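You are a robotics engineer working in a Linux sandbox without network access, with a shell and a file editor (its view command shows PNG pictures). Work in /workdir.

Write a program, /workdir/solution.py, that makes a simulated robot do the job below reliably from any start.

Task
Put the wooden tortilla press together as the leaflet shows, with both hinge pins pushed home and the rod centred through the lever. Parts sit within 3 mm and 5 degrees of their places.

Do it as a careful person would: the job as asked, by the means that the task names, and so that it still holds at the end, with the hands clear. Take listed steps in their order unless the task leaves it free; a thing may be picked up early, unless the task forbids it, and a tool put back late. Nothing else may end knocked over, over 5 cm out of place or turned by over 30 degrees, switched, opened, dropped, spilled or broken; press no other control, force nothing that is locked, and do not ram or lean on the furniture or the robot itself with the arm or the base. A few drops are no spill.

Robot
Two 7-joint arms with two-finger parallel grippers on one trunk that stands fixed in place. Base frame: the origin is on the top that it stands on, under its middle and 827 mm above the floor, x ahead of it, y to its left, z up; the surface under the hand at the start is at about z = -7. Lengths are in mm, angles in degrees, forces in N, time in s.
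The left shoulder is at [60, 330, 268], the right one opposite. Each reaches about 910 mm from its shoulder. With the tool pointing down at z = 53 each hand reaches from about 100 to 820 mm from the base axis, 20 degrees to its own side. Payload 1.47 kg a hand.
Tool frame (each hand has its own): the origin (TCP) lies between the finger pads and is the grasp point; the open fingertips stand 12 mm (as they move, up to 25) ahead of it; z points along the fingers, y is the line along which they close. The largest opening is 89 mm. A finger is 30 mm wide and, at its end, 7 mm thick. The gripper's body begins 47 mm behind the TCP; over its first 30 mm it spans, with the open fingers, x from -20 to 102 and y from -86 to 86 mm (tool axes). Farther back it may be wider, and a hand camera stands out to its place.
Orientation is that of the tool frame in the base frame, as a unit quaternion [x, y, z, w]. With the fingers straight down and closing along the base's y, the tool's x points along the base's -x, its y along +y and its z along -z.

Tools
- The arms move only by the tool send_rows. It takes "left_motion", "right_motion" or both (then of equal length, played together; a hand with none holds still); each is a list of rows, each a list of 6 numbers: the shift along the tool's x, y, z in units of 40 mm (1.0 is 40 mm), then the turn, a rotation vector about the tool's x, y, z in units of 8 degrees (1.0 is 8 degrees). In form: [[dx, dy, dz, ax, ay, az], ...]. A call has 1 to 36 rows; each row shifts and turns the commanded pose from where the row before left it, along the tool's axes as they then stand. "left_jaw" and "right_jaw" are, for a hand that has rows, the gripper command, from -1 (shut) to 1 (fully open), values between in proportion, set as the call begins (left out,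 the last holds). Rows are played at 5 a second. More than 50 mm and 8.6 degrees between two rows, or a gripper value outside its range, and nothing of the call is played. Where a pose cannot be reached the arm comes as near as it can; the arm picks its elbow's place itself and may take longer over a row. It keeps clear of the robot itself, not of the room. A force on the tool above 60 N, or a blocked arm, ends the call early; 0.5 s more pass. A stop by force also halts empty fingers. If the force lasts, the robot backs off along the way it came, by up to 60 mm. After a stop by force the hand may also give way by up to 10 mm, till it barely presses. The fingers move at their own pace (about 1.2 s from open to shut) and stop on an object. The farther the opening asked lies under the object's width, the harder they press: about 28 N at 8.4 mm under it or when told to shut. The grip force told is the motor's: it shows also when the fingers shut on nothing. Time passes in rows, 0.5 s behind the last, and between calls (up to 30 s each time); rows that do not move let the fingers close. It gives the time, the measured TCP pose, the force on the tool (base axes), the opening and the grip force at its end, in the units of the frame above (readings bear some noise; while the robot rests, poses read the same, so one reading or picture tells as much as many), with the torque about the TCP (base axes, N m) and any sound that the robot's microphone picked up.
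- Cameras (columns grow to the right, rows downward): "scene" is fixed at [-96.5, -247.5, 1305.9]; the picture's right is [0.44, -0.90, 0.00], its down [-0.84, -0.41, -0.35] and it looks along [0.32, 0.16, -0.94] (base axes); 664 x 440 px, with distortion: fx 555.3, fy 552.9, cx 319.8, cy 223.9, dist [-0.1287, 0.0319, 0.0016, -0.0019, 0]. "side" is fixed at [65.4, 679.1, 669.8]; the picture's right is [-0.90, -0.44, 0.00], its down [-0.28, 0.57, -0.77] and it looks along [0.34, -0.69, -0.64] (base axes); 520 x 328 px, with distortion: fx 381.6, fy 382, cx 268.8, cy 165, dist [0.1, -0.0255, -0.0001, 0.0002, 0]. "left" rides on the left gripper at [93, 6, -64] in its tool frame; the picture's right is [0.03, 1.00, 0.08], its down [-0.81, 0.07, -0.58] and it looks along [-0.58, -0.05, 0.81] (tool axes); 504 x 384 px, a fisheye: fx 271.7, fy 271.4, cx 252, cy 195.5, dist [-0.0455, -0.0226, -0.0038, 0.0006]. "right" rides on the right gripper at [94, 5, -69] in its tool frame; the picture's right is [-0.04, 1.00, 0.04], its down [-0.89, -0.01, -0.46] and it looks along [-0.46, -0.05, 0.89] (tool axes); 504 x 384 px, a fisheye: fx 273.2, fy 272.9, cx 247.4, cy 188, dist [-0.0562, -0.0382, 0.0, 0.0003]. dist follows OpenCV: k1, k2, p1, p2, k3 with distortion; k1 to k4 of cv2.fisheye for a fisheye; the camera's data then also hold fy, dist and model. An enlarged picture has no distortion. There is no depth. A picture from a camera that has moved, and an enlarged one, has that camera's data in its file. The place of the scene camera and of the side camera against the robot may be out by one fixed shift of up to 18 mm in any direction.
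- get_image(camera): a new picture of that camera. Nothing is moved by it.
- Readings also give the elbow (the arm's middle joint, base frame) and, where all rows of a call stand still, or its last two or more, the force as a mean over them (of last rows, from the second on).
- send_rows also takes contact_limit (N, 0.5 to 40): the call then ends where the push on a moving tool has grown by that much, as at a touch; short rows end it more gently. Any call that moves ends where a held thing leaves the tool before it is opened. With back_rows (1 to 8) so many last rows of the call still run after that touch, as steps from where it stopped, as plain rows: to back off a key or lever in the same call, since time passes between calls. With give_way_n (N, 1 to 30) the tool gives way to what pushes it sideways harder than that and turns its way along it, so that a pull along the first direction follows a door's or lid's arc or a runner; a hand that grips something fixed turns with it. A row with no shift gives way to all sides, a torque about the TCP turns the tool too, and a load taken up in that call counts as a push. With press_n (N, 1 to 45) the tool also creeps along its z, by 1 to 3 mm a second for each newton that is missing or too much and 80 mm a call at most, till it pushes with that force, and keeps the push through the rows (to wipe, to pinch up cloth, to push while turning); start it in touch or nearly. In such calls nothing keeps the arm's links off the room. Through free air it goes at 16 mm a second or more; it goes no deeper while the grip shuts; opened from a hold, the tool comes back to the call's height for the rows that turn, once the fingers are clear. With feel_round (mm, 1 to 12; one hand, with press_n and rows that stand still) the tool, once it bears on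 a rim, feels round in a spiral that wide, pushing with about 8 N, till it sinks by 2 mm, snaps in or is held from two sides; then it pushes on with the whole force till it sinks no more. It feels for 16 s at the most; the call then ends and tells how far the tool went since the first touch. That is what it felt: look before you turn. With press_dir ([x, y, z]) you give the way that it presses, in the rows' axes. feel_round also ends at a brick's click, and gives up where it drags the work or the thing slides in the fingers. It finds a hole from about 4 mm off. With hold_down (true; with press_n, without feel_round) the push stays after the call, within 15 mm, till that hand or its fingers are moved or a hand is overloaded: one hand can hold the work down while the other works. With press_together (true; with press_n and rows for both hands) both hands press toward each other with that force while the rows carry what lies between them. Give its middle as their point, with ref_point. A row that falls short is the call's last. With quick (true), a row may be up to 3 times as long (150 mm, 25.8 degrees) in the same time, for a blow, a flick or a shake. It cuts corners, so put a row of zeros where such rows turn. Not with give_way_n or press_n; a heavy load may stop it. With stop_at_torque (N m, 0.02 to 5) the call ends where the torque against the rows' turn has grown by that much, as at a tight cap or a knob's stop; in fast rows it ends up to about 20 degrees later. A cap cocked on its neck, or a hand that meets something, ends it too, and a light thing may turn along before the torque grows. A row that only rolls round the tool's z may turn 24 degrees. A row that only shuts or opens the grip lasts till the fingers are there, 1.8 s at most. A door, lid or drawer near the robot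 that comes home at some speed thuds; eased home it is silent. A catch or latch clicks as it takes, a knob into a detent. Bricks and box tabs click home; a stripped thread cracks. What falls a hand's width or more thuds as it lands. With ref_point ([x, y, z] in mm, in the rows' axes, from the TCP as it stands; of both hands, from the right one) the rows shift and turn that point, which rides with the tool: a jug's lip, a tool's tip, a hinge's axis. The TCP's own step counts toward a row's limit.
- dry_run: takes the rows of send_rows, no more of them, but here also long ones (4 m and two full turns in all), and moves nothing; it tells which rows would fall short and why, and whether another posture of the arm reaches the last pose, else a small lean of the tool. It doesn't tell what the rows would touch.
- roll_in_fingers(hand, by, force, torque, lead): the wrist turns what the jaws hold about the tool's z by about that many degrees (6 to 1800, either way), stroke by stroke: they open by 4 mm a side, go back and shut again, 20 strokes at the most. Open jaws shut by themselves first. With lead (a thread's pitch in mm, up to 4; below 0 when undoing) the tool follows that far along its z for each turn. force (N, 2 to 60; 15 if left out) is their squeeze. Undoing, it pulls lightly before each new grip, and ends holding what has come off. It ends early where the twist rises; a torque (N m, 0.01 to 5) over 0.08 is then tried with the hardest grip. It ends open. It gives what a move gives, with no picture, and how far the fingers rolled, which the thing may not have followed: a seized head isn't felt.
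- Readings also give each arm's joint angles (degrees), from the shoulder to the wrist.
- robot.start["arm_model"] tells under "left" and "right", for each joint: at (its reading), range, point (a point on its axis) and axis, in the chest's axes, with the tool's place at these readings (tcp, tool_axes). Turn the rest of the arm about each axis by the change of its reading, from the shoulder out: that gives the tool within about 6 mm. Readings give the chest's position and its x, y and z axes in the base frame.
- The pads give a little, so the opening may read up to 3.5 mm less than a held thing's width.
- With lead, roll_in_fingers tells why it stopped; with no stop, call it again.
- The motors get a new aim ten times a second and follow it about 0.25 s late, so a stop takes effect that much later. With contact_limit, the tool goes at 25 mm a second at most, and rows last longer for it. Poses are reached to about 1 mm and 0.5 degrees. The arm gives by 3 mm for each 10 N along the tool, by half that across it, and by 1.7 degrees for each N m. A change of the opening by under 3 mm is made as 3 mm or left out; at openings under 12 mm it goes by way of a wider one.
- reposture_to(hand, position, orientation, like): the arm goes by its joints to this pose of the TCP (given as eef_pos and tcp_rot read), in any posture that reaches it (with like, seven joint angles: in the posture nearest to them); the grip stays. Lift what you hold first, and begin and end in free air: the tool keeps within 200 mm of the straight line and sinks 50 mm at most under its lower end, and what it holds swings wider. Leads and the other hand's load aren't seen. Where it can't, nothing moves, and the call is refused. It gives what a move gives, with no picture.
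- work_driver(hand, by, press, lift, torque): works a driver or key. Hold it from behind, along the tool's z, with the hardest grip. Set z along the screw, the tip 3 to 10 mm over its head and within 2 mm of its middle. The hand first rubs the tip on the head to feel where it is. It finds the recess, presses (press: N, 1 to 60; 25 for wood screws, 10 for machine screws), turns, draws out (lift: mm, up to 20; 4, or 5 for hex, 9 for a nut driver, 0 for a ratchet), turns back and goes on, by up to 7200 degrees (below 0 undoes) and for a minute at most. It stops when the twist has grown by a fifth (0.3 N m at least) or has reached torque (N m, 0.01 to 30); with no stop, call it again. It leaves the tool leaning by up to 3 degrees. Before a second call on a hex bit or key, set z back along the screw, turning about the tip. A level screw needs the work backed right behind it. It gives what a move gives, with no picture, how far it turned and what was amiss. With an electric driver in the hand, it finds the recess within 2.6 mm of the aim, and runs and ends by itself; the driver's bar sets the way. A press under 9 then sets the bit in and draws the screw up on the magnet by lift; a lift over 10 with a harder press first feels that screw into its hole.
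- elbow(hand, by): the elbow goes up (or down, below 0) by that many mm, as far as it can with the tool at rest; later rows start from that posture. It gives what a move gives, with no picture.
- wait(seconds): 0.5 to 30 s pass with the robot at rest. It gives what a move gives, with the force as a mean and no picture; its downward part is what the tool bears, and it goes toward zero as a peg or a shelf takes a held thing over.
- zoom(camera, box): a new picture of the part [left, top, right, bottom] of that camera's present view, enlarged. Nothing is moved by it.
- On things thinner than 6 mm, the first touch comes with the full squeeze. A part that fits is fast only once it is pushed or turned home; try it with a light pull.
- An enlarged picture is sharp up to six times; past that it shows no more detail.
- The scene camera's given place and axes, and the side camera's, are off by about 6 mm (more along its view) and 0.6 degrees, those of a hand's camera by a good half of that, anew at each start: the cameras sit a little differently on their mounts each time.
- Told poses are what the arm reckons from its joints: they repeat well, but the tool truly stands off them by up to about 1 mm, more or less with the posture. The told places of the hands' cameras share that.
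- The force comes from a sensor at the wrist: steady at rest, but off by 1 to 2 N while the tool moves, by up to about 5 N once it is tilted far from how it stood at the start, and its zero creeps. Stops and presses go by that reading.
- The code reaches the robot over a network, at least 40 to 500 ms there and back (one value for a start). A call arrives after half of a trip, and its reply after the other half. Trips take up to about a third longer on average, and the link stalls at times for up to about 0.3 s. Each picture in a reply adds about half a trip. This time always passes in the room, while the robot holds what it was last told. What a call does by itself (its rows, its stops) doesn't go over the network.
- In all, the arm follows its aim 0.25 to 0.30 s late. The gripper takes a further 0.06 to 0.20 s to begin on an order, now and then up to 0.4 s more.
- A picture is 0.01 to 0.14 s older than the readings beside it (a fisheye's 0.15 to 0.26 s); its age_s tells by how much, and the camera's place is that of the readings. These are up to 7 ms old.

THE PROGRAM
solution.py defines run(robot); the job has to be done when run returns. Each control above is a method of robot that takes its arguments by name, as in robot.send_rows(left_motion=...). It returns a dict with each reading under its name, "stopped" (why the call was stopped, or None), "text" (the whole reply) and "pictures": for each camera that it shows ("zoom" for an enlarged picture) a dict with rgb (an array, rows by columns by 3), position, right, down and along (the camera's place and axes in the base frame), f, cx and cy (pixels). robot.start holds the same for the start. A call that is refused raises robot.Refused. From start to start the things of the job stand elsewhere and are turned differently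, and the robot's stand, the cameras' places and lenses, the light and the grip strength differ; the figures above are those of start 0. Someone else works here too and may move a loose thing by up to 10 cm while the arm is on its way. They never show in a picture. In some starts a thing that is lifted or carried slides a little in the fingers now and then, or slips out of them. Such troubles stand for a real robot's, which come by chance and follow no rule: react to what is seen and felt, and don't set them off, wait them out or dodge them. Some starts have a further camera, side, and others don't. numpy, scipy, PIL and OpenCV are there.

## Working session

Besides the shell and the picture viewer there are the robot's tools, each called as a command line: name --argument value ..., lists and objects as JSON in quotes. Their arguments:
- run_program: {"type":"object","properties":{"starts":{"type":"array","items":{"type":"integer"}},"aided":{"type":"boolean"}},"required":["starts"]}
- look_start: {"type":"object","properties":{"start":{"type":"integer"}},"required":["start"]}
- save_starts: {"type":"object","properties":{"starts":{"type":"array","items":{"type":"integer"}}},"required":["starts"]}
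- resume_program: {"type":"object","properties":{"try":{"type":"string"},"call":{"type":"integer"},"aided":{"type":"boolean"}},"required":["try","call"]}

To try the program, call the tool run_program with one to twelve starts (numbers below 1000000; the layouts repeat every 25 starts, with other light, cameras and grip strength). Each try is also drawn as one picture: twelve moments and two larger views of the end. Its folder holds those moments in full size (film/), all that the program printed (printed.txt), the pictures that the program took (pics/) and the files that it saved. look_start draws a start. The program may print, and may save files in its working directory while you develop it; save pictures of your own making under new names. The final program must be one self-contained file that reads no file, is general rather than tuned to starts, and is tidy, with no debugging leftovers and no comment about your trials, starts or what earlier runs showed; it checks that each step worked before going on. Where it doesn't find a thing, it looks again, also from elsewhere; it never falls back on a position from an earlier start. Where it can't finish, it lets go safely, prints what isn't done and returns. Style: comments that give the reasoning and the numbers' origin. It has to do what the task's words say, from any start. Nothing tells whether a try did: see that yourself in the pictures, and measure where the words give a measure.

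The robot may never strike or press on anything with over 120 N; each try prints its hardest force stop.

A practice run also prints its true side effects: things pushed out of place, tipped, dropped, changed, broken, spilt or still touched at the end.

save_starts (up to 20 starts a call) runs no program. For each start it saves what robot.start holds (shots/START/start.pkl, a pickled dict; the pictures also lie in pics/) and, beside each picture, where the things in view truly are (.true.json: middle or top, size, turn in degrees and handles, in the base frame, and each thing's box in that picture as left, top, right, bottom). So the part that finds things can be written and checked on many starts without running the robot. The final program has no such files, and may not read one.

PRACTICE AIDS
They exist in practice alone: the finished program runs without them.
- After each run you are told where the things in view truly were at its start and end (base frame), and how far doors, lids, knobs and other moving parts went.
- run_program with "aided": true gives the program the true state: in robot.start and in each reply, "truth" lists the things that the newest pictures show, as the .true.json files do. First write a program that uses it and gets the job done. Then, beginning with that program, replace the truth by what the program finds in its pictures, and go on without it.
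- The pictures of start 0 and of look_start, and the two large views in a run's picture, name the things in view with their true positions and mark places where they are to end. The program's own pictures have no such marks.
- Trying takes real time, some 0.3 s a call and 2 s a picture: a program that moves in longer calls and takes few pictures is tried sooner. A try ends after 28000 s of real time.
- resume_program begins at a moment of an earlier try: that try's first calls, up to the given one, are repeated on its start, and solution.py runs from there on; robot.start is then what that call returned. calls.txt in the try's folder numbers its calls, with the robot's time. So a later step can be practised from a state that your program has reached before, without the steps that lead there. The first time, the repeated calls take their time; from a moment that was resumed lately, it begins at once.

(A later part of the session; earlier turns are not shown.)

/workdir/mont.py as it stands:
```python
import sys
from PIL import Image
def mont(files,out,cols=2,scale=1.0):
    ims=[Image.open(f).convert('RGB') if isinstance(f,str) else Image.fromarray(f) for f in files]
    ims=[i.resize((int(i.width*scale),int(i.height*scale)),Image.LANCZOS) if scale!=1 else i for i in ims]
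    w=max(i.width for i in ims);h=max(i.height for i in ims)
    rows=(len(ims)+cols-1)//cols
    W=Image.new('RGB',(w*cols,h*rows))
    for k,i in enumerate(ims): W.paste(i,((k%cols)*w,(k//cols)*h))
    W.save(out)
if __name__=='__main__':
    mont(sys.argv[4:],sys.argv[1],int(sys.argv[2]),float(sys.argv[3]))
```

```bash
cd /workdir && sed -n 330,610p src/h_job.py
```

```text
    @contextlib.contextmanager
    def held_down(self, goal, postures):
        """A pin takes 6 to 20 N and the press slides at about 6, so meanwhile the other
        hand presses it down, giving way sideways so as not to drag it."""
        if goal.seat.kind != "pin":
            yield
            return
        helper = self.bench.other(self.hand)
        helper.jaws(0)
        for _, q, T in itertools.islice(Planner(self.bench, []).brace(self.hand, goal, postures), 8):
            if self.swing(helper, q) and helper.reaches([T]):
                break
        else:
            self.hand.refused.append(self.hand.arm.tool_at(postures[0]))
            raise NoWay("the other hand cannot hold the press")
        note("BRACE", helper.name, T[:3, 3], round(lean(T)))  # dev
        helper.lower(raised(T, 8))
        helper.press(-Z, 38, 17, give_way_n=2, hold_down=True)
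        try:
            if abs(helper.T[2, 3] - T[2, 3]) > 10:
                raise Lost("the other hand missed the press")
            yield
        finally:
            helper.press(-Z, 1, 10, give_way_n=2)
            self.use(self.hand)

    def insert(self, goal, feeling):
        """Move the load along the last stretch to its goal; tells whether it went in."""
        hand, kind = self.hand, self.held.kind
        way, length = unit(goal.run), np.linalg.norm(goal.run)
        start, mouth, inside, end = (goal.T @ pose(at=by * way) @ inv(hand.load.T)
                                     for by in (-length, 4 - length, 14 - length, 0 if kind == "rod" else 2))
        forward = goal.T[:3, :3] @ way

        def advance(aside):
            if kind == "pin":  # 7 mm in, or if it bears a light pull, it can be pushed on from behind
                if hand.drive(end, 22) < length - 15:
                    return True
                hand.glide(mouth, 5, contact_limit=4)
                return bool(hand.stopped)
            if kind == "rod":  # once through the post, so is the rod
                return hand.coax(end, 2.5) or (hand.T - start)[:3, 3] @ forward > 30
            for limit in (4, 8, 12):  # passing a chamfer may take more than the first
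                hand.glide(aside @ end, 8, contact_limit=limit)
                if (end - hand.T)[:3, 3] @ forward < 5.5:
                    return True
            return False

        # Plate and lever have a millimetre to spare on either side, no chamfer, and tilt in the fingers
        # from about 5 N on. So they touch lightly here and there till they pass.
        for by in (0, 1.3, -1.3, 2.6, -2.6) if kind in FLAT else (0,):
            aside = pose(at=by * goal.T[:3, 0])
            hand.glide(aside @ mouth)
            if kind in FLAT:
                hand.glide(aside @ inside, 3, contact_limit=2)
            if not hand.stopped and advance(aside):
                return True
            if feeling and "post" in kind:  # the other parts would be levered out of the fingers
                hand.press(forward, 8, 2, feel_round=5)
                if advance(pose(at=(hand.T - mouth)[:3, 3] * (1, 1, 0))):
                    return True
            hand.glide(aside @ mouth, 15)
        hand.glide(start, 15)
        return False

    def transfer(self, move):
        """Bring a part to its goal. A seat is looked at beforehand, while the hand is free to turn."""
        bench, hand, part, goal = self.bench, move.hand, move.part, move.goal
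        if not goal.seat:
            if not hand.load:
                self.take(move)
                self.lift()
            return self.set_down(goal)
        on_base, mouth = inv(bench.base.T) @ goal.T, carry(goal.T, seat_mouth(goal, part))
        views = self.look(*landmarks(bench.press, mouth, 110 if part.kind == "plate" else 60),
                          way_in(goal)[0] @ move.grasp.T, bench.press)
        self.refit_press(views, mouth)
        self.take(move)
        if bench.locked(part) or part.kind in FLAT and (bench.misfit(part, goal.seat) < (7, 2.5, 5)).all():  # a shove
            hand.glide(bench.base.T @ on_base @ inv(hand.load.T), 4, contact_limit=4)
            return self.let_go()
        self.lift()

        def aim(at_seat=True):
            if not self.refit_load():
                raise Trouble(f"the {part.kind} has turned in the fingers")
            if at_seat:
                self.glance(mouth)
            return goal._replace(T=bench.base.T @ on_base)

        postures = self.go_above([T @ inv(hand.load.T) for T in way_in(goal)], hand.load)
        goal = aim()
        hand.lower(way_in(goal)[0] @ inv(hand.load.T))
        with self.held_down(goal, postures):
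            for feeling in (False, True):
                if self.insert(aim(part.kind != "plate"), feeling):  # the plate now hides its seat
                    return self.let_go()
            self.rise(hand)
            raise Trouble(f"the {part.kind} does not go in")

    def set_down(self, goal):
        """Lower the load till it bears. What stops it well above its place is no ground to leave it on."""
        hand = self.hand
        self.go_above([T @ inv(hand.load.T) for T in way_in(goal)], hand.load)
        above, steady = hand.aim, self.refit_load()
        T = goal.T @ inv(hand.load.T)
        hand.glide(self.bench.aloft(hand, T, hand.load))
        hand.glide(raised(T, 12), 25, contact_limit=6)
        if steady and hand.T[2, 3] > T[2, 3] + 25:
            hand.refused.append(above)
            raise Lost(f"something is in the {self.held.kind}'s way")
        hand.glide(raised(T, -4), 6, contact_limit=4)
        self.let_go()

    def push(self, move):
        """Push a part that is stuck in its bore on with the shut fingers; a pin, till its head bears."""
        hand, part, goal = self.hand, move.part, move.goal
        start, _, end = path = [T @ move.grasp.T for T in way_in(goal)]
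        forward = goal.T[:3, 0] * np.sign(goal.run[0])
        hand.jaws(0)
        with self.held_down(goal, self.go_above(path, part.at(inv(move.grasp.T)))):
            self.unseen = part
            hand.glide(start, 20, contact_limit=3)
            if hand.stopped:
                raise Trouble(f"the fingers came down on the {part.kind}")
            if part.kind == "pin":
                home = hand.drive(pose(at=3 * forward) @ end, min(28 + 4 * self.setbacks["pin"], 44)) < 7
            else:  # the rod's end clings to the fingers, which lift it into line within 8 mm, lest it jam
                lined_up = pose(at=min(0, 15 - (end - start)[:3, 3] @ forward) * forward) @ end
                hand.glide(pose(at=6.5 * forward) @ start, 5, contact_limit=2)
                home = hand.coax(lined_up, 3) and (gap(lined_up, end)[0] < 0.5 or hand.coax(end, 3))
            part.T = pose(at=-max(0, (end - hand.T)[:3, 3] @ forward) * forward) @ goal.T
            hand.glide(pose(at=-6 * forward) @ hand.aim)
            self.rise(hand)
        if not home:
            raise Trouble(f"the {part.kind} sticks")

    def drag(self, move):
        """Draw a part along under the shut fingertips, which hold better than its ground does."""
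        hand, run = self.hand, move.goal.T[:3, :3] @ move.goal.run
        self.confirm(move)
        start = move.part.T @ move.grasp.T
        hand.jaws(0)
        self.go_above([start, pose(at=run) @ start], None)
        hand.lower(raised(start, 8))
        self.lost = True  # it may turn or roll on the way
        hand.glide(raised(start, -3), 6, contact_limit=2)
        hand.glide(raised(hand.aim, -1.5))  # the arm's give makes 5 N of that
        hand.glide(pose(at=run) @ hand.aim, 12, contact_limit=10)
        self.rise(hand)

    # -- the leaflet's steps ------------------------------------------------

    def leniency(self, part):
        """A misfit that many moves do not mend is rather in the measurement."""
        return np.clip(0.25 * (self.moves[part.kind] - self.setbacks[part.kind] - 3 * KIT[part.kind]), 0, 1.5)

    def empty(self, seats):
        """The seats that are not filled yet. Loose parts found seated join the press."""
        bench = self.bench
        for part, seat in itertools.product(list(bench.loose), seats):
            if part.kind == seat.kind and (bench.misfit(part, seat) < SEATED + self.leniency(part)).all():
                bench.loose.remove(part)
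                bench.press.append(part)
        return [seat for seat in seats if not any(bench.engaged(part, seat) for part in bench.press)]

    def plan(self, seats, whim):
        """The next move. Nothing is put aside for a part that has not been seen from near by."""
        move = Planner(self.bench, seats, whim).next_move()
        if move.part.kind == seats[0].kind:
            return move
        for part in self.bench.loose:
            if part.kind == seats[0].kind:
                self.hand = self.hands[int(part.T[1, 3] < 0)]
                self.check(part)
        return Planner(self.bench, seats, whim).next_move()

    def make(self, move):
        note("MOVE", move.part.kind, move.hand.name, round(move.cost, 2), (move.part.T @ move.grasp.T)[:3, 3], "->", move.goal.T[:3, 3], bool(move.goal.seat), "lean", round(lean(move.part.T @ move.grasp.T)), round(lean(move.goal.T @ move.grasp.T)), move.grasp.T[:3, 3], move.grasp.T[:3, 0], move.opening)  # dev
        self.use(move.hand)
        if move.grasp.width:
            self.transfer(move)
        elif move.goal.seat:
            self.push(move)
        else:
            self.drag(move)

    def inspect(self):
        """Measure every mounted part; what has left its place counts as loose again."""
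        bench, views = self.bench, []
        self.use(self.hand)
        for y in (110, -110):
            points, radius = landmarks(bench.press, carry(bench.base.T, (0, y, 40)), 115)
            views += self.look(points, radius, self.hand.aim, bench.press)
        self.refit_press(views, bench.base.T[:3, 3])
        for part in bench.press[1:]:
            seat = bench.seat_of(part)
            bench.press.remove(part)  # if it is not found, the survey will look for it
            self.refit(part, views, 1.5, seat=seat)
            note("SEEN finally", part.kind, bench.misfit(part, seat))  # dev
            in_place = (bench.misfit(part, seat) < IN_PLACE + self.leniency(part)).all()
            (bench.press if in_place else bench.loose).append(part)
        self.suspect = False

    def work(self):
        """Move by move through the leaflet, starting afresh from what the cameras show after each setback."""
        due = "base"
        while self.moves[due] <= MOST_MOVES:
            try:
                for hand in self.hands:
                    hand.rest()
                    self.rise(hand)
                whim = 0.5 * max(0, self.setbacks[due] - 1)
                if self.hand.load:  # it would be in the camera's way
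                    self.make(Planner(self.bench, [], whim).put_back(self.hand, self.held))
                if self.lost:
                    self.survey()
                if self.unseen:
                    self.check(self.unseen)
                self.suspect |= not self.undone()
                if self.suspect:
                    self.inspect()
                if not self.undone():
                    return
                if self.lost:
                    continue
                seats, *_ = self.undone().values()
                whim, due = whim * (seats[0].kind == due), seats[0].kind
                self.moves[due] += 1
                self.make(self.plan(seats, whim))
            except Trouble as trouble:
                note("TROUBLE", repr(trouble))  # dev
                self.setbacks[due] += 1
                self.lost |= isinstance(trouble, Lost)
                self.suspect = self.setbacks[due] % 3 == 0
                if self.setbacks[due] > MOST_SETBACKS:
                    raise
        raise Trouble(f"the {due} does not get to its place")

    def withdraw(self):
        """Leave with empty hands, clear of the work. A load for which no place can be
        planned is lowered where it is, till it bears."""
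        hand = self.hand
        with contextlib.suppress(Trouble):
            if hand.load:
                self.rise(hand)
                self.set_down(Planner(self.bench, []).put_back(hand, self.held).goal)
        with contextlib.suppress(Trouble):
            if hand.load:
                lowest = extent(hand.solids(hand.aim, hand.width, hand.load))[0]
                hand.glide(raised(hand.aim, self.bench.table - lowest - 3), 25, contact_limit=4)
                self.let_go()
        for hand in (self.hand, self.bench.other(self.hand)):
            with contextlib.suppress(Trouble):
                self.park(hand)

    def undone(self):
        """The steps that are not done, each with its empty seats."""
        steps = leaflet_steps(self.bench.scale)
        return {step: empty for step, seats in steps.items() if (empty := self.empty(seats))}


def run(robot):
    job = Job(robot)
    try:
        try:
            job.work()
        finally:
            job.withdraw()
    except (Trouble, robot.Refused) as trouble:
        print("Gave up:", trouble)
        print("Not done:", "; ".join(job.undone()) or "the last check of the finished press")
    note("DONE", list(job.undone()))  # dev
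```

```bash
cd /workdir && cat src/f_hand.py; cat /tmp/q4.py
```

```text
# ---------------------------------------------------------------------------
# One hand: its moves and its camera
# ---------------------------------------------------------------------------

class Trouble(Exception):
    """A step did not go as planned."""


class Lost(Trouble):
    """Something is not where it was thought to be."""


class NoWay(Trouble):
    """An arm cannot get somewhere."""


def rows_between(start, end, count):
    """Rows for a straight move; their units are 40 mm and 8 degrees. The robot rounds a row's
    shift to 0.1 mm, so each row makes up for the rounding of those before it."""
    whole, reached, rows = offset(start, end), pose(), []
    for k in range(1, count + 1):
        step = offset(reached, nudge(whole * k / count))
        step[:3] = step[:3].round(1)
        reached = reached @ nudge(step)
        rows.append((step / [40, 40, 40, 8, 8, 8]).tolist())
    return rows


class Hand:
    OPEN = 89.0

    def __init__(self, robot, name):
        start = robot.start
        self.robot, self.name = robot, name
        self.arm = Arm(start["arm_model"][name], pose(np.array(start["chest axes"]).T, start["chest position"]))
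        self.shoulder = self.arm.points[0]
        self.read(start)
        self.aim = self.T
        self.lens = start["pictures"][name]
        self.mount = inv(self.T) @ camera_pose(self.lens)
        self.told_mounts = [self.mount]
        self.calibrated, self.cast = False, 0.0
        self.load, self.load_width = None, 0.0  # the part in the fingers, posed in the tool frame
        self.refused = []  # tool poses that turned out to be of no use
        self.side = np.sign(self.shoulder[1])
        # Turned out and back so far that the shoulder's motor, which is on each arm's left, is out of the way.
        self.parked = np.array([15 * self.side - 145, -6, 0, 113, 0, 73, 0])
        x, y, z = self.mount[:3, 3]
        # Gripper body, cable box, camera, its bracket and wrist, each with about 4 mm to spare.
        self.body = np.array([box((-24, 35), 55, (-80, -45)), box((-37, 42), 55, (-160, -75)),
                              box((-59, -30), 22, (-122, -76)),
                              box((x - 26, x + 25), (y - 26, y + 26), (z - 42, z + 9)),
                              box((30, x), (y - 22, y + 22), (-150, z - 20)), box(48, 48, (-310, -150))])

    def read(self, reply):
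        self.T = pose(Rotation.from_quat(reply[self.name + "_tcp_rot"]).as_matrix(), reply[self.name + "_eef_pos"])
        self.q = np.array(reply[self.name + "_joint angles"])
        self.width = reply[self.name + "_width"]
        self.force = np.array(reply[self.name + "_ft_force"])
        self.stopped = reply.get("stopped")
        self.reply = reply  # dev

    def solids(self, T, width, load=None):
        solids = placed(T, np.r_[finger_boxes(width), self.body])
        return np.r_[solids, placed(T @ load.T, load.shape.boxes)] if load else solids

    def forearm(self, q):
        """Cubes that cover the wrist's knuckle and the forearm."""
        _, joints, _ = self.arm.forward(q)
        middles = np.linspace(joints[0, 5], joints[0, 3], 5)
        return placed(pose(), box(45, 45, 45) + middles[:, None])

    def bulk(self, postures, width=30):
        """The room that the arm takes in some postures: the gripper's solids, and balls (middle and
        radius) round its column, links and motor housings, sized by where the robot stops itself."""
        tools, at, axis = self.arm.forward(postures)
        at, axis, tcp = at.swapaxes(0, 1), axis.swapaxes(0, 1), tools[:, :3, 3]
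        links = [(at[j] - less * axis[j], at[j] + more * axis[j], 63) for j, less, more in ((1, 45, 72), (3, 55, 55), (5, 35, 35))]
        links += [(at[1] * (1, 1, 0), at[1] - 125 * Z, 77), (at[1] - 100 * Z, at[1], 66), (at[1], at[2], 63),
                  ((at[1] + 2 * at[3]) / 3, at[3], 95), (at[3], at[5], 78),
                  (tcp - 320 * tools[:, :3, 2], tcp - 170 * tools[:, :3, 2], 62)]
        starts, ends, radii = zip(*links)
        balls = np.c_[np.linspace(starts, ends, 5, axis=2).reshape(-1, 3), np.repeat(radii, 5 * len(tools))]
        return balls, np.concatenate([self.solids(T, width)[:-1] for T in tools])

    def obey(self, reply, may_stop=False):
        """Take in a call's reply, and raise what was not meant to happen."""
        self.read(reply)
        if self.stopped:
            self.aim = self.T
        if self.load and self.width < self.load_width - 4:
            self.load = None
            note("SLIP at", self.T[:3, 3], self.width, self.stopped)  # dev
            # Take any push off, and open: a pin may be caught by its shaft, and would lift its post.
            slacken, self.aim = rows_between(self.aim, self.T, 2), self.T
            self.send(slacken, self.load_width + 8)
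            raise Lost("a part slipped out of the fingers")
        if self.stopped and not may_stop:
            raise Lost(self.stopped)

    def swing(self, q):
        """Go by the joints to a posture."""
        T = self.arm.tool_at(q)
        note("  swing", self.name, T[:3, 3].round(), q.round(), "from", self.q.round(), self.reply["time_s"])  # dev
        try:
            reply = self.robot.reposture_to(hand=self.name, position=T[:3, 3].tolist(), like=q.tolist(),
                                            orientation=Rotation.from_matrix(T[:3, :3]).as_quat().tolist())
        except self.robot.Refused as refusal:
            raise NoWay(str(refusal)) from None
        self.aim = T
        self.obey(reply)

    def reaches(self, path):
        """Whether the robot would pass some poses in straight lines from here."""
        rows = [row for start, end in zip([self.aim] + path, path) for row in rows_between(start, end, 6)]
        reply = self.robot.dry_run(**{self.name + "_motion": rows})
        if "short" in reply["text"]: note("  DRY", reply["text"][-150:])  # dev
        return self.name + " hand would fall short" not in reply

    def send(self, rows, width=None, **options):
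        jaw = {} if width is None else {self.name + "_jaw": float(np.clip(2 * width / self.OPEN - 1, -1, 1))}
        self.obey(self.robot.send_rows(**{self.name + "_motion": np.asarray(rows, float).tolist()}, **jaw, **options),
                  may_stop=bool(options))

    def glide(self, goal, speed=120.0, **options):
        """Move in a straight line at `speed` mm/s. A row lasts 0.2 s, and it adds to the pose
        last commanded, not to the one reached."""
        start, whole = self.aim, offset(self.aim, goal)
        count = int(np.clip(np.ceil(max(np.linalg.norm(whole[:3]) / (0.2 * speed),
                                        np.linalg.norm(whole[3:]) / 5)), 1, 36))
        self.aim = goal
        self.send(rows_between(start, goal, count), **options)
        if self.stopped:
            gone = offset(start, self.T)[:3] @ whole[:3] / max(whole[:3] @ whole[:3], 1e-6)
            self.aim = start @ nudge(whole * np.r_[[gone] * 3, [np.clip(gone, 0, 1)] * 3])
            aside = (self.T - self.aim)[:3, 3]  # by more than 1.5 mm, it has given way for good
            self.aim[:3, 3] += unit(aside) * max(0, np.linalg.norm(aside) - 1.5)
        note("  glide", self.name[0], whole.round(1), "err", offset(goal, self.T).round(2), "F", self.force, "w", self.width, self.stopped and self.stopped[26:70], self.reply["time_s"])  # dev

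    def lower(self, goal):
        """Go down gently, since something may have been moved into the way."""
        self.glide(goal, 25, contact_limit=6)
        if gap(self.T, goal)[0] > 3:
            raise Lost("the hand met something")

    def drive(self, goal, most):
        """Push on to a pose with at most about `most` N; gives by how much it fell short. The arm
        yields by a millimetre to every 1.5 N, sideways too, which would cant a pin in its bore.
        So the aim is led by what the readings lack, and taken back at the end. It also gives
        way to a push from the side, which would wedge the pin."""
        way, idle = unit(goal[:3, 3] - self.aim[:3, 3]), self.force
        for _ in range(30):
            lack, felt = goal[:3, 3] - self.T[:3, 3], self.force - idle
            short, spare = lack @ way, most + felt @ way
            if short < 0.5 or spare < 0:
                break
            aside = lack - short * way
            aside = unit(aside) * np.clip(np.linalg.norm(aside) - 0.6, 0, 0.7)  # poses scatter by 0.6 mm anyway
            aside += (felt - (felt @ way) * way) / 4
            self.glide(pose(at=min(short, 8, 1.5 + spare / 2.5) * way + aside) @ self.aim, 14)
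        self.glide(pose(at=-short * way) @ goal, 25)
        return short

    def coax(self, goal, spread):
        """Ease the rod on to a pose; tells whether it got there. Where it sticks, more force would only
        lever the tall posts out. So it touches lightly at places scattered within `spread` mm of its
        way (by the golden angle), which finds the bore and works the lever into line."""
        way = unit(goal[:3, 3] - self.aim[:3, 3])
        for k in range(14):
            end = pose(at=spread * np.sqrt(k / 13) * carry(turn(way, 137.5 * (k - 1)), -Z)) @ goal
            short = (end - self.aim)[:3, 3] @ way
            if k:
                self.glide(pose(at=-(short + 0.5) * way) @ end, 5)
            self.glide(end, 4, contact_limit=1.8 + k / 10)
            if (end - self.aim)[:3, 3] @ way < 1:
                return True
        return False

    def press(self, way, force, rows, **options):
        """Let the robot press along a direction of the base frame for some rows."""
        self.send(np.zeros((rows, 6)), press_n=force, press_dir=(way @ self.T[:3, :3]).tolist(), **options)
        note("  press", self.name[0], force, options, offset(self.aim, self.T).round(1), "F", self.force, self.stopped and self.stopped[26:90], self.reply["time_s"])  # dev
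        self.aim = self.T

    def jaws(self, width):
        if abs(width - self.width) > 1:
            self.send(np.zeros((1, 6)), width)
        note("  jaws", round(width, 1), self.width, self.reply[self.name + "_grip_force"], self.force, self.reply["time_s"])  # dev

    def rest(self):
        self.obey(self.robot.wait(seconds=0.5))

    def window(self, T, point, radius):
        """The box of the fisheye picture that shows a ball round a point, with the tool at T,
        and the share of it that is within the frame."""
        p = carry(inv(T @ self.mount), point)
        if p[2] < 30:
            return None, 0.0
        half = min(radius / p[2], 0.6)
        lens = self.lens
        K = np.array([[lens["f"], 0, lens["cx"]], [0, lens["fy"], lens["cy"]], [0, 0, 1]])
        corners = p[:2] / p[2] + half * np.array([[[-1.0, -1], [1, -1], [-1, 1], [1, 1]]])
        u, v = np.sort(cv2.fisheye.distortPoints(corners, K, np.array(lens["dist"], float))[0], axis=0).T
        wanted = np.array([[u[1], v[1]], [u[2], v[2]]])
        within = np.clip(wanted, 0, lens["rgb"].shape[1::-1])
        return within.ravel().tolist(), np.diff(within, axis=0).prod() / max(np.diff(wanted, axis=0).prod(), 1)

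    def zoom(self, point, radius):
        frame, share = self.window(self.T, point, radius)
        if share < 0.3:
            return None
        picture = self.robot.zoom(camera=self.name, box=frame)["pictures"]["zoom"]
        self.told_mounts.append(inv(self.T) @ camera_pose(picture))
        return picture

    def in_sight(self, T):
        """What hides things from the camera with the tool at T."""
        return [gripper_in_sight(T, self.width)] + ([self.load.at(T @ self.load.T)] if self.load else [])

    def views(self, point, radius):
        """A list with an enlarged view of a ball round a point; empty if that is out of sight."""
        picture = self.zoom(point, radius)
        if picture is None:
            return []
        # The camera's pose is told with more digits than the tool's, so it gives the tool's.
        told = np.mean(self.told_mounts, 0)
        tool = camera_pose(picture) @ inv(pose(Rotation.from_matrix(told[:3, :3]).as_matrix(), told[:3, 3]))
        return [View(picture, tool @ self.mount, self.in_sight(tool), self.cast)]

    def calibrate(self):
        """The camera's told place is up to 9 mm out; the open fingers show where it really
        is, and their grey pads show its colour cast."""
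        pictures = [self.zoom(carry(self.T, (0, side * 47, 0)), 33) for side in (-1, 1)]
        views = [View(p, self.mount) for p in pictures if p]
        outline = open_finger_outline(88.7)
        T = fit(outline, pose(), views, freedom(pose(), self.mount, (2.5, 2.5, 5), 0.3), tolerance=0.25).T
        T, score, *_ = fit(outline, T, views, freedom(pose(), self.mount, (0.5, 0.5, 1), 1), tolerance=0.2,
                           search=False)
        note("calibrate", self.name, round(score, 2), offset(self.mount, inv(T) @ self.mount))  # dev
        if score > 0.6:
            self.mount, self.calibrated = inv(T) @ self.mount, True
            pads = carry(T, list(itertools.product((-8, 0, 8), (-44.3, 44.3), (-15, -5, 5))))
            self.cast = np.median(np.vstack([v.sample(v.pixels(pads))[v.shows(pads)] for v in views]), 0) * (0, 1, 1)
exec(open('/workdir/dev/t_at.py').read())
j,V=at('038_start22',int(sys.argv[1]));b=j.bench
for t in list(b.loose):
    if b.seat_of(t): b.loose.remove(t);b.press.append(t)
for h in j.hands: h.q=h.parked.copy()
seats=list(j.undone().values())[0];p=[t for t in b.loose if t.kind=='pin'][0];print(p.T[:3,3])
for k in range(6):
    t=time.time()
    try: m=Planner(b,seats).next_move()
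    except Trouble as e: print(e);break
    T=p.T@m.grasp.T;S=m.hand.solids(T,m.opening);ob=b.solids([p])
    print(m.hand.name,round(m.cost,1),'grasp',round(m.grasp.cost,1),round(m.grasp.width),m.opening,'lean',round(lean(T)),m.grasp.T[:3,3],m.grasp.T[:3,2],bool(m.goal.seat),'clear',round(clearance(S,ob),1),round(time.time()-t),'s')
    m.hand.refused.append(b.aloft(m.hand,T,p.at(inv(m.grasp.T))))
```

```bash
cd /workdir && W=170 bash ev.sh runs/038_start22 | head -60; ls runs/038_start22 | head; cat dev/t_at.py; cat src/a_geom.py
```

```text
== runs/038_start22
 288 SURVEY 2 missing []
 289 MOVE short post right 0.63 [550.98 -146.95 40.42] -> [500.41 12.13 36.39] True lean 0 0 [0 0 25.04] [0 1. -0.] 38.7616
 377 SEEN short post [0.19 0 0.02]
 378 MOVE short post right 1.01 [395.93 -395.55 50.72] -> [483.7 -115.77 36.05] True lean 15 15 [0 3.7 25.69] [0 0.97 -0.26] 38.7616
 411 TROUBLE Lost('the fingers missed the short post')
 719 SURVEY 2 missing []
 720 MOVE short post right 4.28 [442.7 -337.06 37.1 ] -> [482.79 -115.6 36.31] True lean 42 30 [-12.52 0 26.56] [0.87 0 0.5 ] 48.2456
 808 SEEN short post [0.43 0 0.01]
 808 MOVE plate right 1.09 [348.85 188.17 52.62] -> [407.17 -39.4 52.88] True lean 0 0 [0 -19.44 29.15] [-1. 0 -0.] 42.5552
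 876 SEEN plate [0.63 0 0.11]
 883 MOVE pin right 3.0 [530.76 111.92 31.37] -> [483.83 -111.92 42.8 ] True lean 9 15 [-37.62 0 18.91] [0.97 0 0.26] 33.071200000000005
1012 SEEN pin [1.1 0 0.21]
1015 MOVE pin left 10.69 [185.5 -316.77 26.06] -> [502.45 28.09 43.16] True lean 22 24 [-19.42 10.03 24.21] [0.99 0.05 0.12] 25.0712
1057 TROUBLE Lost('the hand met something')
1182 SURVEY 2 missing []
1185 MOVE pin left 10.83 [185.79 -316.9 25.52] -> [502.26 27.96 43.15] True lean 22 24 [-19.42 10.03 24.21] [0.99 0.05 0.12] 25.0712
1239 TROUBLE Lost('the hand met something')
1372 SURVEY 2 missing []
1375 MOVE pin left 11.08 [185.66 -317.16 25.41] -> [502.24 27.81 43.15] True lean 22 11 [-19.42 10.03 24.21] [0.99 0.05 0.12] 25.0712
1432 TROUBLE Lost('the hand met something')
1562 SURVEY 2 missing []
1595 SEEN finally short post [0.74 0 0.03]
1596 SEEN finally short post [1.22 0 0.09]
1597 SEEN finally plate [0.78 0 0.15]
1597 SEEN finally pin [0.91 1.28 0.34]
1613 MOVE pin left 3.23 [172.04 -310.01 38.59] -> [167.84 -298.27 -0.57] False lean 20 20 [-26.57 -3.88 36.5 ] [-0.05 0.94 -0.35] 0
1782 SURVEY 2 missing []
1798 MOVE pin left 4.0 [171.27 -311.51 38.13] -> [167.73 -299.81 -1.12] False lean 20 20 [-26.81 -3.89 36.5 ] [-0.02 0.94 -0.35] 0
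1996 SURVEY 2 missing []
2036 MOVE pin left 12.05 [184.45 -322.36 25.8 ] -> [502.4 27.57 43.24] True lean 22 11 [-19.42 10.03 24.21] [0.99 0.05 0.12] 25.0712
2088 TROUBLE NoWay('out of reach')
2173 MOVE pin right 22.32 [178.68 -358.64 20.96] -> [440 -20 59.54] False lean 59 59 [17.3 3.24 24.64] [-0.61 0.1 0.79] 15.5872
2252 SEEN pin None
2258 MOVE pin left 4.9 [446.62 8.22 86.49] -> [500.71 11.01 42.68] True lean 16 30 [-31.6 6.21 23.16] [-1. 0 -0.] 33.071200000000005
2386 SEEN pin [2.27 0 0.31]
2387 MOVE pin left 0.99 [511.56 58.45 60.66] -> [501.75 11.22 43.92] True lean 15 15 [-45.91 4.49 16.74] [-1. 0 -0.] 0
2467 SEEN pin [1.02 0 0.42]
2468 MOVE tall post left 0.65 [223.23 -43.12 60.2 ] -> [287.82 -2.06 57.31] True lean 0 0 [0 0 23.56] [1. 0 -0.] 48.2456
2527 SEEN tall post [0.27 0 0.04]
2527 MOVE tall post left 0.92 [233.24 -195.79 69.66] -> [282.05 -43.98 57.05] True lean 0 0 [0 0 23.56] [-1. 0 -0.] 48.2456
2592 SEEN tall post [0.96 0 0.07]
2592 MOVE lever left 1.57 [368.63 -194.16 30.58] -> [388.41 -35.82 84.47] True lean 0 0 [0 0 17.86] [0 1. -0.] 37.8132
2657 SEEN lever [1.18 0 0.42]
2660 MOVE rod left 4.44 [232.51 -282.3 36.92] -> [277.72 -67.67 83.84] True lean 21 15 [3.4 -5.73 21.38] [0.97 -0.07 0.25] 23.5872
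2732 SEEN rod [48.06 2.49 4.51]
2732 MOVE rod left 0.16 [267.23 -130.82 94.88] -> [283.62 -23.47 84.7 ] True lean 4 0 [59.37 0 17.33] [1. 0 -0.] 0
2777 SEEN rod [0.99 0.43 1. ]
2793 SEEN finally short post [0.92 0 0.36]
2793 SEEN finally short post [0.86 0 0.32]
2794 SEEN finally plate [0.08 0 0.04]
2794 SEEN finally pin [1.72 0 0.18]
2794 SEEN finally pin [0.89 0 0.27]
2795 SEEN finally tall post [0.34 0 0.25]
2795 SEEN finally tall post [0.11 0 0.37]
2795 SEEN finally lever [1.66 0.58 1.2 ]
2796 SEEN finally rod [0.53 0 0.89]
2804 DONE []
calls.txt
f001.pkl
f002.pkl
f002_press.jpg
f003.pkl
f003_refit.jpg
f004.pkl
f004_refit.jpg
f005.pkl
f005_hand.jpg
exec(open('/workdir/dev/base.py').read())
note=lambda *a:0
class R: pass
def at(run,n):
    """job with the bench as in a saved picture"""
    V,Th,O,s=loadf(run,n);r=R();r.start=pickle.load(open(f'/workdir/runs/{run}/start.pkl','rb'));j=Job(r);b=j.bench
    b.scale,b.shapes=s,make_shapes(s);A=Th+O
    b.press=[t for t in A if t.kind=='base'];b.table=b.base.T[2,3]-25*s
    b.fixed=[t for t in A if t.kind in('board','leaflet','stand')];b.loose=[t for t in A if t.kind in KIT]
    j.undone();return j,V
import contextlib
import functools
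import itertools
from collections import Counter, namedtuple

import cv2
import numpy as np
from numpy.linalg import inv
from scipy.ndimage import gaussian_filter1d, maximum_filter1d
from scipy.optimize import least_squares
from scipy.spatial.distance import cdist
from scipy.spatial.transform import Rotation

HANDS = ("left", "right")
X, Y, Z = np.eye(3)


# ---------------------------------------------------------------------------
# Poses: 4x4 matrices, lengths in mm, angles in degrees
# ---------------------------------------------------------------------------

def pose(axes=None, at=(0, 0, 0)):
    T = np.eye(4)
    if axes is not None:
        T[:3, :3] = axes
    T[:3, 3] = at
    return T


def shift(x=0.0, y=0.0, z=0.0):
    return pose(at=(x, y, z))


def turn(axis, degrees):
    return pose(Rotation.from_rotvec(np.asarray(axis) * np.radians(degrees)).as_matrix())


def nudge(step):
    """The pose of a shift (3 numbers) with a rotation vector in degrees (3 more)."""
    return pose(Rotation.from_rotvec(np.radians(step[3:6])).as_matrix(), step[:3])


def carry(T, points):
    return np.asarray(points, float) @ T[:3, :3].T + T[:3, 3]


def unit(v):
    return v / np.maximum(np.linalg.norm(v, axis=-1, keepdims=True), 1e-9)


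def offset(A, B):
    """The nudge that takes pose A to pose B, in A's axes."""
    D = inv(A) @ B
    return np.r_[D[:3, 3], np.degrees(Rotation.from_matrix(D[:3, :3]).as_rotvec())]


def gap(A, B):
    """Distance and angle between two poses."""
    d = offset(A, B)
    return np.linalg.norm(d[:3]), np.linalg.norm(d[3:])


def raised(T, by):
    return shift(z=by) @ T


def backed(T, by):
    """A tool pose drawn back as steeply upward as the plane of its pads allows."""
    _, y, z = T[:3, :3].T
    return pose(at=by * unit(Z - y[2] * y - y[2] ** 2 * z)) @ T


def angle(a, b):
    return np.degrees(np.arccos(np.clip(unit(a) @ unit(b), -1, 1)))


def ball(points, margin=0.0):
    """Middle and radius of a ball round some points."""
    middle = (points.min(0) + points.max(0)) / 2
    return middle, np.linalg.norm(points - middle, axis=1).max() + margin


def lean(T):
    """How far a tool pose points away from straight down."""
    return angle(T[:3, 2], -Z)


DOWN = turn(Y, 180)  # the tool's axes with the fingers straight down
```

```bash
cd /workdir && cat src/b_shapes.py
```

```text
# ---------------------------------------------------------------------------
# Shapes
# ---------------------------------------------------------------------------

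def box(x, y, z):
    """Low and high corner; each extent is (low, high), or one number for +- that much."""
    return np.array([(-e, e) if np.isscalar(e) else sorted(e) for e in (x, y, z)], float).T


def dots(start, end, spacing=1.2):
    """Points along a line, short of its ends, with the line's direction."""
    start, end = np.array(start, float), np.array(end, float)
    count = max(2, int(np.linalg.norm(end - start) / spacing) - 1)
    points = np.linspace(start, end, count + 2)[1:-1]
    return np.c_[points, np.tile(unit(end - start), (count, 1))]


def dabs(scale, stripes):
    """Rows of point and paint along stripes of (paint, start, end)."""
    return np.array([(*p, paint) for paint, *ends in stripes for p in np.linspace(*ends, 12) * scale]).reshape(-1, 4)


def box_distance(points, boxes):
    """Signed distance of each point to the nearest of some boxes."""
    out = np.abs(points[..., None, :] - boxes.mean(1)) - (boxes[:, 1] - boxes[:, 0]) / 2
    return (np.linalg.norm(np.maximum(out, 0), axis=-1) + np.minimum(out.max(-1), 0)).min(-1)


def behind(points, eye, boxes):
    """Which points some boxes hide from the eye."""
    way = eye - points
    way = np.where(np.abs(way) < 1e-9, 1e-9, way)
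    t = (boxes[None] - points[:, None, None]) / way[:, None, None]
    enter, leave = t.min(2).max(2), t.max(2).min(2)
    return ((enter < leave) & (leave > 0) & (enter < 1)).any(1)


def placed(T, boxes):
    """Boxes at a pose as solids: for each its middle and its three half edges."""
    half = (boxes[:, 1] - boxes[:, 0]) / 2
    return np.concatenate([carry(T, boxes.mean(1))[:, None], half[:, :, None] * T[:3, :3].T], 1)


def extent(solids, way=Z):
    """The least and the most that solids reach along a direction."""
    along = solids @ way
    half = np.abs(along[:, 1:]).sum(1)
    return (along[:, 0] - half).min(), (along[:, 0] + half).max()


def clearance(A, B, enough=30.0):
    """The gap between two sets of solids by the separating-axis test, below 0 in overlap."""
    apart = np.abs(A[:, None, 0] - B[:, 0]) - np.abs(A[:, None, 1:]).sum(2) - np.abs(B[:, 1:]).sum(1)
    i, j = np.nonzero(apart.max(2) < enough)
    if not len(i):
        return enough
    edges = np.concatenate([A[i, 1:], B[j, 1:]], 1)
    crossed = np.cross(edges[:, :3, None], edges[:, None, 3:]).reshape(-1, 9, 3)
    axes = unit(np.concatenate([edges, crossed], 1) + 1e-6)
    gaps = np.abs(axes @ (A[i, 0] - B[j, 0])[..., None])[..., 0] - np.abs(axes @ edges.transpose(0, 2, 1)).sum(2)
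    return min(enough, gaps.max(1).min())


def from_balls(solids, balls):
    """The gap between some solids and some balls (middle and radius)."""
    out = np.abs(unit(solids[:, 1:]) @ (balls[:, :3] - solids[:, :1]).swapaxes(1, 2)) \
        - np.linalg.norm(solids[:, 1:], axis=2, keepdims=True)
    return (np.linalg.norm(np.maximum(out, 0), axis=1) - balls[:, 3]).min()


class Joinery:
    """A shape made of boxes. `bores` run along x: (half length, y, z, radius). `mortises`
    are flat boxes that mark rectangular openings in a top face."""

    ROUNDING = 1.0  # radius of the wood's edges

    def __init__(self, scale, boxes, bores=(), mortises=(), stripes=()):
        self.boxes, self.paint = np.array(boxes) * scale, dabs(scale, stripes)
        creases = np.vstack([self._creases(b) for b in self.boxes])
        found = [creases[:, :6]]
        for low, high in np.array(mortises).reshape(-1, 2, 3) * scale:
            corners = [low, (high[0], *low[1:]), high, (low[0], *high[1:])]
            found += [dots(corners[i - 1], corners[i], 0.6) for i in range(4)]
        phi = np.radians(np.arange(0, 360, 10))
        for half, y, z, radius in np.array(bores).reshape(-1, 4) * scale:
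            for x in (-half, half):
                found.append(np.c_[0 * phi + x, y + radius * np.cos(phi), z + radius * np.sin(phi),
                                   0 * phi, -np.sin(phi), np.cos(phi)])
        self.lines = np.vstack(found)
        self.bulges = np.pad(creases[:, 6:], ((0, len(self.lines) - len(creases)), (0, 0)))
        self.cores = self.boxes + (0.29 * self.ROUNDING + 0.02) * np.array([[1], [-1]])

    def _creases(self, corners):
        """A box's edges, less the stretches where it merges with another: round a real
        crease one or three of the four quadrants are wood. The crown of a rounded edge lies
        0.29 radii inside both faces; the last columns lead from its centre to that crown."""
        found = []
        for axis, first, second in itertools.product(range(3), (0, 1), (0, 1)):
            u, v = (axis + 1) % 3, (axis + 2) % 3
            ends, outward = corners.copy(), np.zeros(3)
            ends[:, u], ends[:, v] = corners[first, u], corners[second, v]
            outward[[u, v]] = 2 * first - 1, 2 * second - 1
            line = dots(*ends)
            filled = sum(box_distance(line[:, :3] + a * np.eye(3)[u] + b * np.eye(3)[v], self.boxes) < 0
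                         for a in (-0.1, 0.1) for b in (-0.1, 0.1))
            outward = np.outer(filled == 1, self.ROUNDING * outward)
            found.append(np.c_[line[:, :3] - 0.29 * outward, line[:, 3:], 0.71 * outward][filled % 2 == 1])
        return np.vstack(found)

    def outline(self, eye):
        """Rows of point and direction for the edges seen from the eye. Against the
        background a rounded edge shows where the sight line grazes it."""
        seen = ~behind(self.lines[:, :3], eye, self.cores)
        lines, bulges = self.lines[seen], self.bulges[seen]
        normals = unit(np.cross(eye - lines[:, :3], lines[:, 3:]))
        out = (normals * bulges).sum(1, keepdims=True)
        lines[:, :3] += (np.abs(out) > 0.6 * self.ROUNDING) * (np.sign(out) * self.ROUNDING * normals - bulges)
        return lines


class Turned:
    """A shape turned about x, from its profile of (x, radius)."""

    def __init__(self, scale, profile, boxes, stripes):
        self.profile = np.array(profile, float) * scale
        self.boxes, self.paint = np.array(boxes) * scale, dabs(scale, stripes)

    def outline(self, eye):
        """The silhouette: where each cone of the profile turns away from the eye, and the
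        arcs of the rims that join those lines."""
        away, bearing = np.hypot(eye[1], eye[2]), np.arctan2(eye[2], eye[1])
        steps = np.diff(self.profile, axis=0)
        x, radius = self.profile[:-1].T
        facing = (radius + steps[:, 1] / np.maximum(steps[:, 0], 1e-6) * (eye[0] - x)) / away
        limb = np.arccos(np.clip(facing, -1, 1))
        found = [np.empty((0, 6))]
        for i, side in itertools.product(range(len(steps)), (-1, 1)):
            phi = bearing + side * limb[i]
            if abs(facing[i]) < 1:
                found.append(dots(*[(a, r * np.cos(phi), r * np.sin(phi))
                                    for a, r in self.profile[i:i + 2]], 0.7))
            if i:
                count = int(abs(limb[i] - limb[i - 1]) * radius[i] / 0.5)
                arc = bearing + side * np.linspace(limb[i - 1], limb[i], count + 2)[1:-1]
                found.append(np.c_[0 * arc + x[i], radius[i] * np.cos(arc), radius[i] * np.sin(arc),
                                   0 * arc, -np.sin(arc), np.cos(arc)])
        lines = np.vstack(found)
        ray = lines[:, None, :3] + unit(eye - lines[:, :3])[:, None] * np.arange(1, 60, 2.0)[:, None]
        skin = np.interp(ray[..., 0], *self.profile.T, left=0, right=0)
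        return lines[(np.hypot(ray[..., 1], ray[..., 2]) > skin - 0.2).all(1)]


class ByItsEnds:
    """A turned shape whose ends count threefold: where distance has to be told from one view, its
    shiny sides mislead."""

    def __init__(self, shape):
        self.shape, self.paint = shape, shape.paint

    def outline(self, eye):
        lines = self.shape.outline(eye)
        return np.repeat(lines, np.where(np.abs(lines[:, 3]) > 0.99, 1, 3), 0)


class Blocks:
    """A shape that is only ever in the way."""

    def __init__(self, boxes):
        self.boxes = np.array(boxes)


class Lines:
    """Edges that are always in sight."""

    paint = dabs(1, ())

    def __init__(self, segments):
        self.lines = np.vstack([dots(a, b, 0.5) for a, b in segments])

    def outline(self, eye):
        return self.lines


class Thing:
    """A shape at a pose."""

    def __init__(self, kind, shape, T):
        self.kind, self.shape, self.T = kind, shape, T

    def at(self, T):
        return Thing(self.kind, self.shape, T)

    def solids(self):
        return placed(self.T, self.shape.boxes)

    def hides(self, points, eye):
        back = inv(self.T)
        return behind(carry(back, points), carry(back, eye), self.shape.boxes + [[0.3], [-0.3]])


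class Group:
    """Several things as one shape, in the frame of the first."""

    paint = dabs(1, ())

    def __init__(self, things):
        self.things = [t.at(inv(things[0].T) @ t.T) for t in things]

    def outline(self, eye):
        found = []
        for thing in self.things:
            lines = thing.shape.outline(carry(inv(thing.T), eye))
            lines = np.c_[carry(thing.T, lines[:, :3]), lines[:, 3:] @ thing.T[:3, :3].T]
            found.append(lines[~hidden(lines[:, :3], eye, [t for t in self.things if t is not thing])])
        return np.vstack(found)


def hidden(points, eye, things):
    """Which points some things hide. The sight lines begin 2 mm toward the eye, or a
    thing's own support would hide its foot."""
    lifted = points + 2 * unit(eye - points)
    found = np.zeros(len(points), bool)
    for thing in things:
        found |= thing.hides(lifted, eye)
    return found


RED, GREY = 0, 1
ROUND, FLAT = ("pin", "rod"), ("plate", "lever")
CRADLES = np.array([280, -130, 14])  # the middle of the rod in its cradles, on the board


@functools.cache
def make_shapes(s):
    """The press's parts, measured in enlarged pictures. A kit's sizes all go with one
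    factor s (1 for a 270 mm base). In the finished press all parts have the base's axes:
    x across, y toward the hinge, z up. Each origin is the middle of the part's extent."""
    return {
        "base": Joinery(s, [box(90, 135, 15)], mortises=[
            box((side * a, side * b), y, (15, 15)) for side in (-1, 1)
            for a, b, y in ((59.6, 76.4, (100.1, 120.9)), (16.3, 29.2, (-124.5, -99.4)))]),
        "short post": Joinery(s, [box(12, 17, (-6, 24)), box(8, 10, (-22, -6)), box(6, 8, (-24, -22))],
                              [(12, 0, 7.3, 4.6)]),
        "tall post": Joinery(s, [box(10, 17, (-28, 46)), box(6, 12, (-44, -28)), box(4, 10, (-46, -44))],
                             [(10, 0, 29.4, 4.6)]),
        "plate": Joinery(s, [box(80, (-104.5, 65), (-23, 1)), box(55, (65, 104.5), (-23, 1)),
                             box(60, (-34.5, -6.5), (1, 23))], [(55, 90.2, -9.7, 4.6)]),
        # The lever's bore counts fourfold, since it alone tells on which side the lever lies.
        "lever": Joinery(s, [box(11.5, (-123.5, 49), 11), box(10.7, (49, 122.7), 10.2)],
                         4 * [(11.5, -110, 0, 4.5)], stripes=[(RED, (0, 53, 10), (0, 119, 10))]),
        # A pin's red counts double, since its steel may mirror the wood.
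        "pin": Turned(s, [(-32.8, 0), (-32.8, 5.9), (-31.9, 8), (-29.8, 8.85), (-15.6, 8.85), (-15.6, 3.92),
                          (29.8, 3.92), (32.8, 1.8), (32.8, 0)],
                      [box((-32.8, -15.6), 9, 9), box((-15.6, 32.8), 4, 4)],
                      2 * [(RED, (-31.8, 0, 0), (-16.6, 0, 0))] + [(GREY, (-10, 0, 0), (29, 0, 0))]),
        "rod": Turned(s, [(-47, 0), (-47, 1.8), (-44, 3.92), (44, 3.92), (47, 1.8), (47, 0)],
                      [box(47, 4, 4)], [(GREY, (-44, 0, 0), (44, 0, 0))]),
        # The board's top is its z = 0; on it are fixed four sockets and four cradles.
        "board": Joinery(s, [box(390, 165, (-10, 0))] + [
            box(wide, deep, (0, high)) + (x, y, 0) for xs, y, wide, deep, high in (
                ((240, 325), 115, 15.5, 17.5, 15), ((240, 325), 25, 13.5, 19.5, 15),
                ((250, 310), -130, 4, 11, 15), ((270,), -60, 4, 11, 10), ((-240,), 135, 4, 11, 10))
            for x in xs]),
        # An A3 sheet: x along its foot, y up its face.
        "leaflet": Joinery(1, [box(210, (0, 297), (-2, 0))], stripes=[
            (GREY, (side * 205, 5, 0), end) for side in (-1, 1) for end in ((0, 5, 0), (side * 205, 80, 0))]),
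        "leaflet's stand": Blocks([box(210, (0, 297), (-130, 0))]),
    }


def upright(kind, T):
    """A pose, rolled about the part's axis as far as that makes no difference, so that its z points upward."""
    if kind == "lever":
        return max(T, T @ turn(Y, 180), key=lambda rolled: rolled[2, 2] - rolled[2, 0])
    return T @ turn(X, np.degrees(np.arctan2(-T[2, 1], T[2, 2]))) if kind in ROUND else T


def resting_poses(kind, shape, every=False):
    """How a part can lie on the plane z = 0, up to a turn about z. Poses that only differ
    by the part's symmetry are left out unless `every` is set."""
    if kind == "pin":  # on its head's rim and its tip
        return [shift(z=0.8 * shape.profile[:, 1].max()) @ turn(Y, 6.2)]
    turns = [pose()] + [turn(Y, 90)] * (kind == "lever")
    if "post" in kind:
        turns += [turn(X, 180)] + [turn(axis, by) for axis in (X, Y) for by in (90, -90)[:1 + every]]
    return [raised(T, -extent(placed(T, shape.boxes))[0]) for T in turns]


def leaning_poses(kind, shape):
    """How a part that has fallen against something can stand on the plane z = 0: tilted from
    its resting poses, in steps that lift one end by 20 mm."""
    for rest in resting_poses(kind, shape):
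        tilts = []
        for axis, way in ((X, Y), (Y, X)):
            step = min(25, np.degrees(20 / np.ptp(extent(placed(rest, shape.boxes), way))))
            most = 5 * (way is X) if kind in ROUND else min(3, int(45 / step))
            tilts.append([turn(axis, k * step) for k in range(-most, most + 1)])
        for roll, pitch in itertools.product(*tilts):
            yield raised(pitch @ roll @ rest, -extent(placed(pitch @ roll @ rest, shape.boxes))[0])


def fingertip(width):
    """How far the fingertips stand ahead of the TCP: they swing on 52 mm links that are
    upright at an opening of 20 mm."""
    return 25.3 - 52 + np.sqrt(52 ** 2 - (width / 2 - 10) ** 2)


def finger_boxes(width):
    """Pads, their backing, and the links up to the gripper's body, in the tool frame."""
    w, tip = width / 2, fingertip(width)
    return np.array([b for side in (-1, 1) for b in (
        box(15.3, (side * w, side * (w + 7.5)), (tip - 39, tip)),
        box(8, (side * w, side * (w + 15)), (tip - 45, tip - 9)),
        box(14, (side * w, side * (w + 17)), (tip - 75, tip - 39)),
        box(8, (side * w, side * (w + 28)), (tip - 80, tip - 46)),
        box(8, (side * w, side * min(w + 51, 87)), (tip - 90, tip - 56)))])


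def gripper_in_sight(T, width):
    """What a hand's camera can see of its own gripper."""
    return Thing("gripper", Blocks([*(finger_boxes(width) + [[-0.7], [0.7]]), box((-20, 32), 51, (-90, -46))]), T)


def open_finger_outline(width):
    """The open fingers' silhouette as a hand camera sees it (tool frame), fitted once
    together with views of the base from many sides."""
    def at(x, y, z, side):
        return x, side * (width / 2 + y), z
    return Lines([(at(*a, side), at(*b, side)) for side in (-1, 1) for a, b in (
        ((15, 7.77, 8.5), (15, 7.77, 1.5)), ((6.88, 14.82, -1.5), (6.88, 14.82, -17.5)),
        ((10, 0.86, 12.18), (-10, 0.86, 12.18)), ((-16.36, 0.86, 7.5), (-16.36, 0.86, -12.5)),
        ((14.18, 2.4, 11.66), (14.18, 7.2, 11.66)))])
```

```bash
cd /workdir && ls runs/038_start22 | grep -E 'f04[0-9]' ; python mont.py v/l22.jpg 2 1 runs/038_start22/f041_*.jpg runs/038_start22/f043_*.jpg
```

```text
f040.pkl
f040_refit.jpg
f041.pkl
f041_press.jpg
f042.pkl
f042_refit.jpg
f043.pkl
f043_refit.jpg
f044.pkl
f045.pkl
f045_press.jpg
f046.pkl
f046_refit.jpg
f047.pkl
f047_refit.jpg
f048.pkl
f049.pkl
f049_press.jpg
```

View /workdir/v/l22.jpg

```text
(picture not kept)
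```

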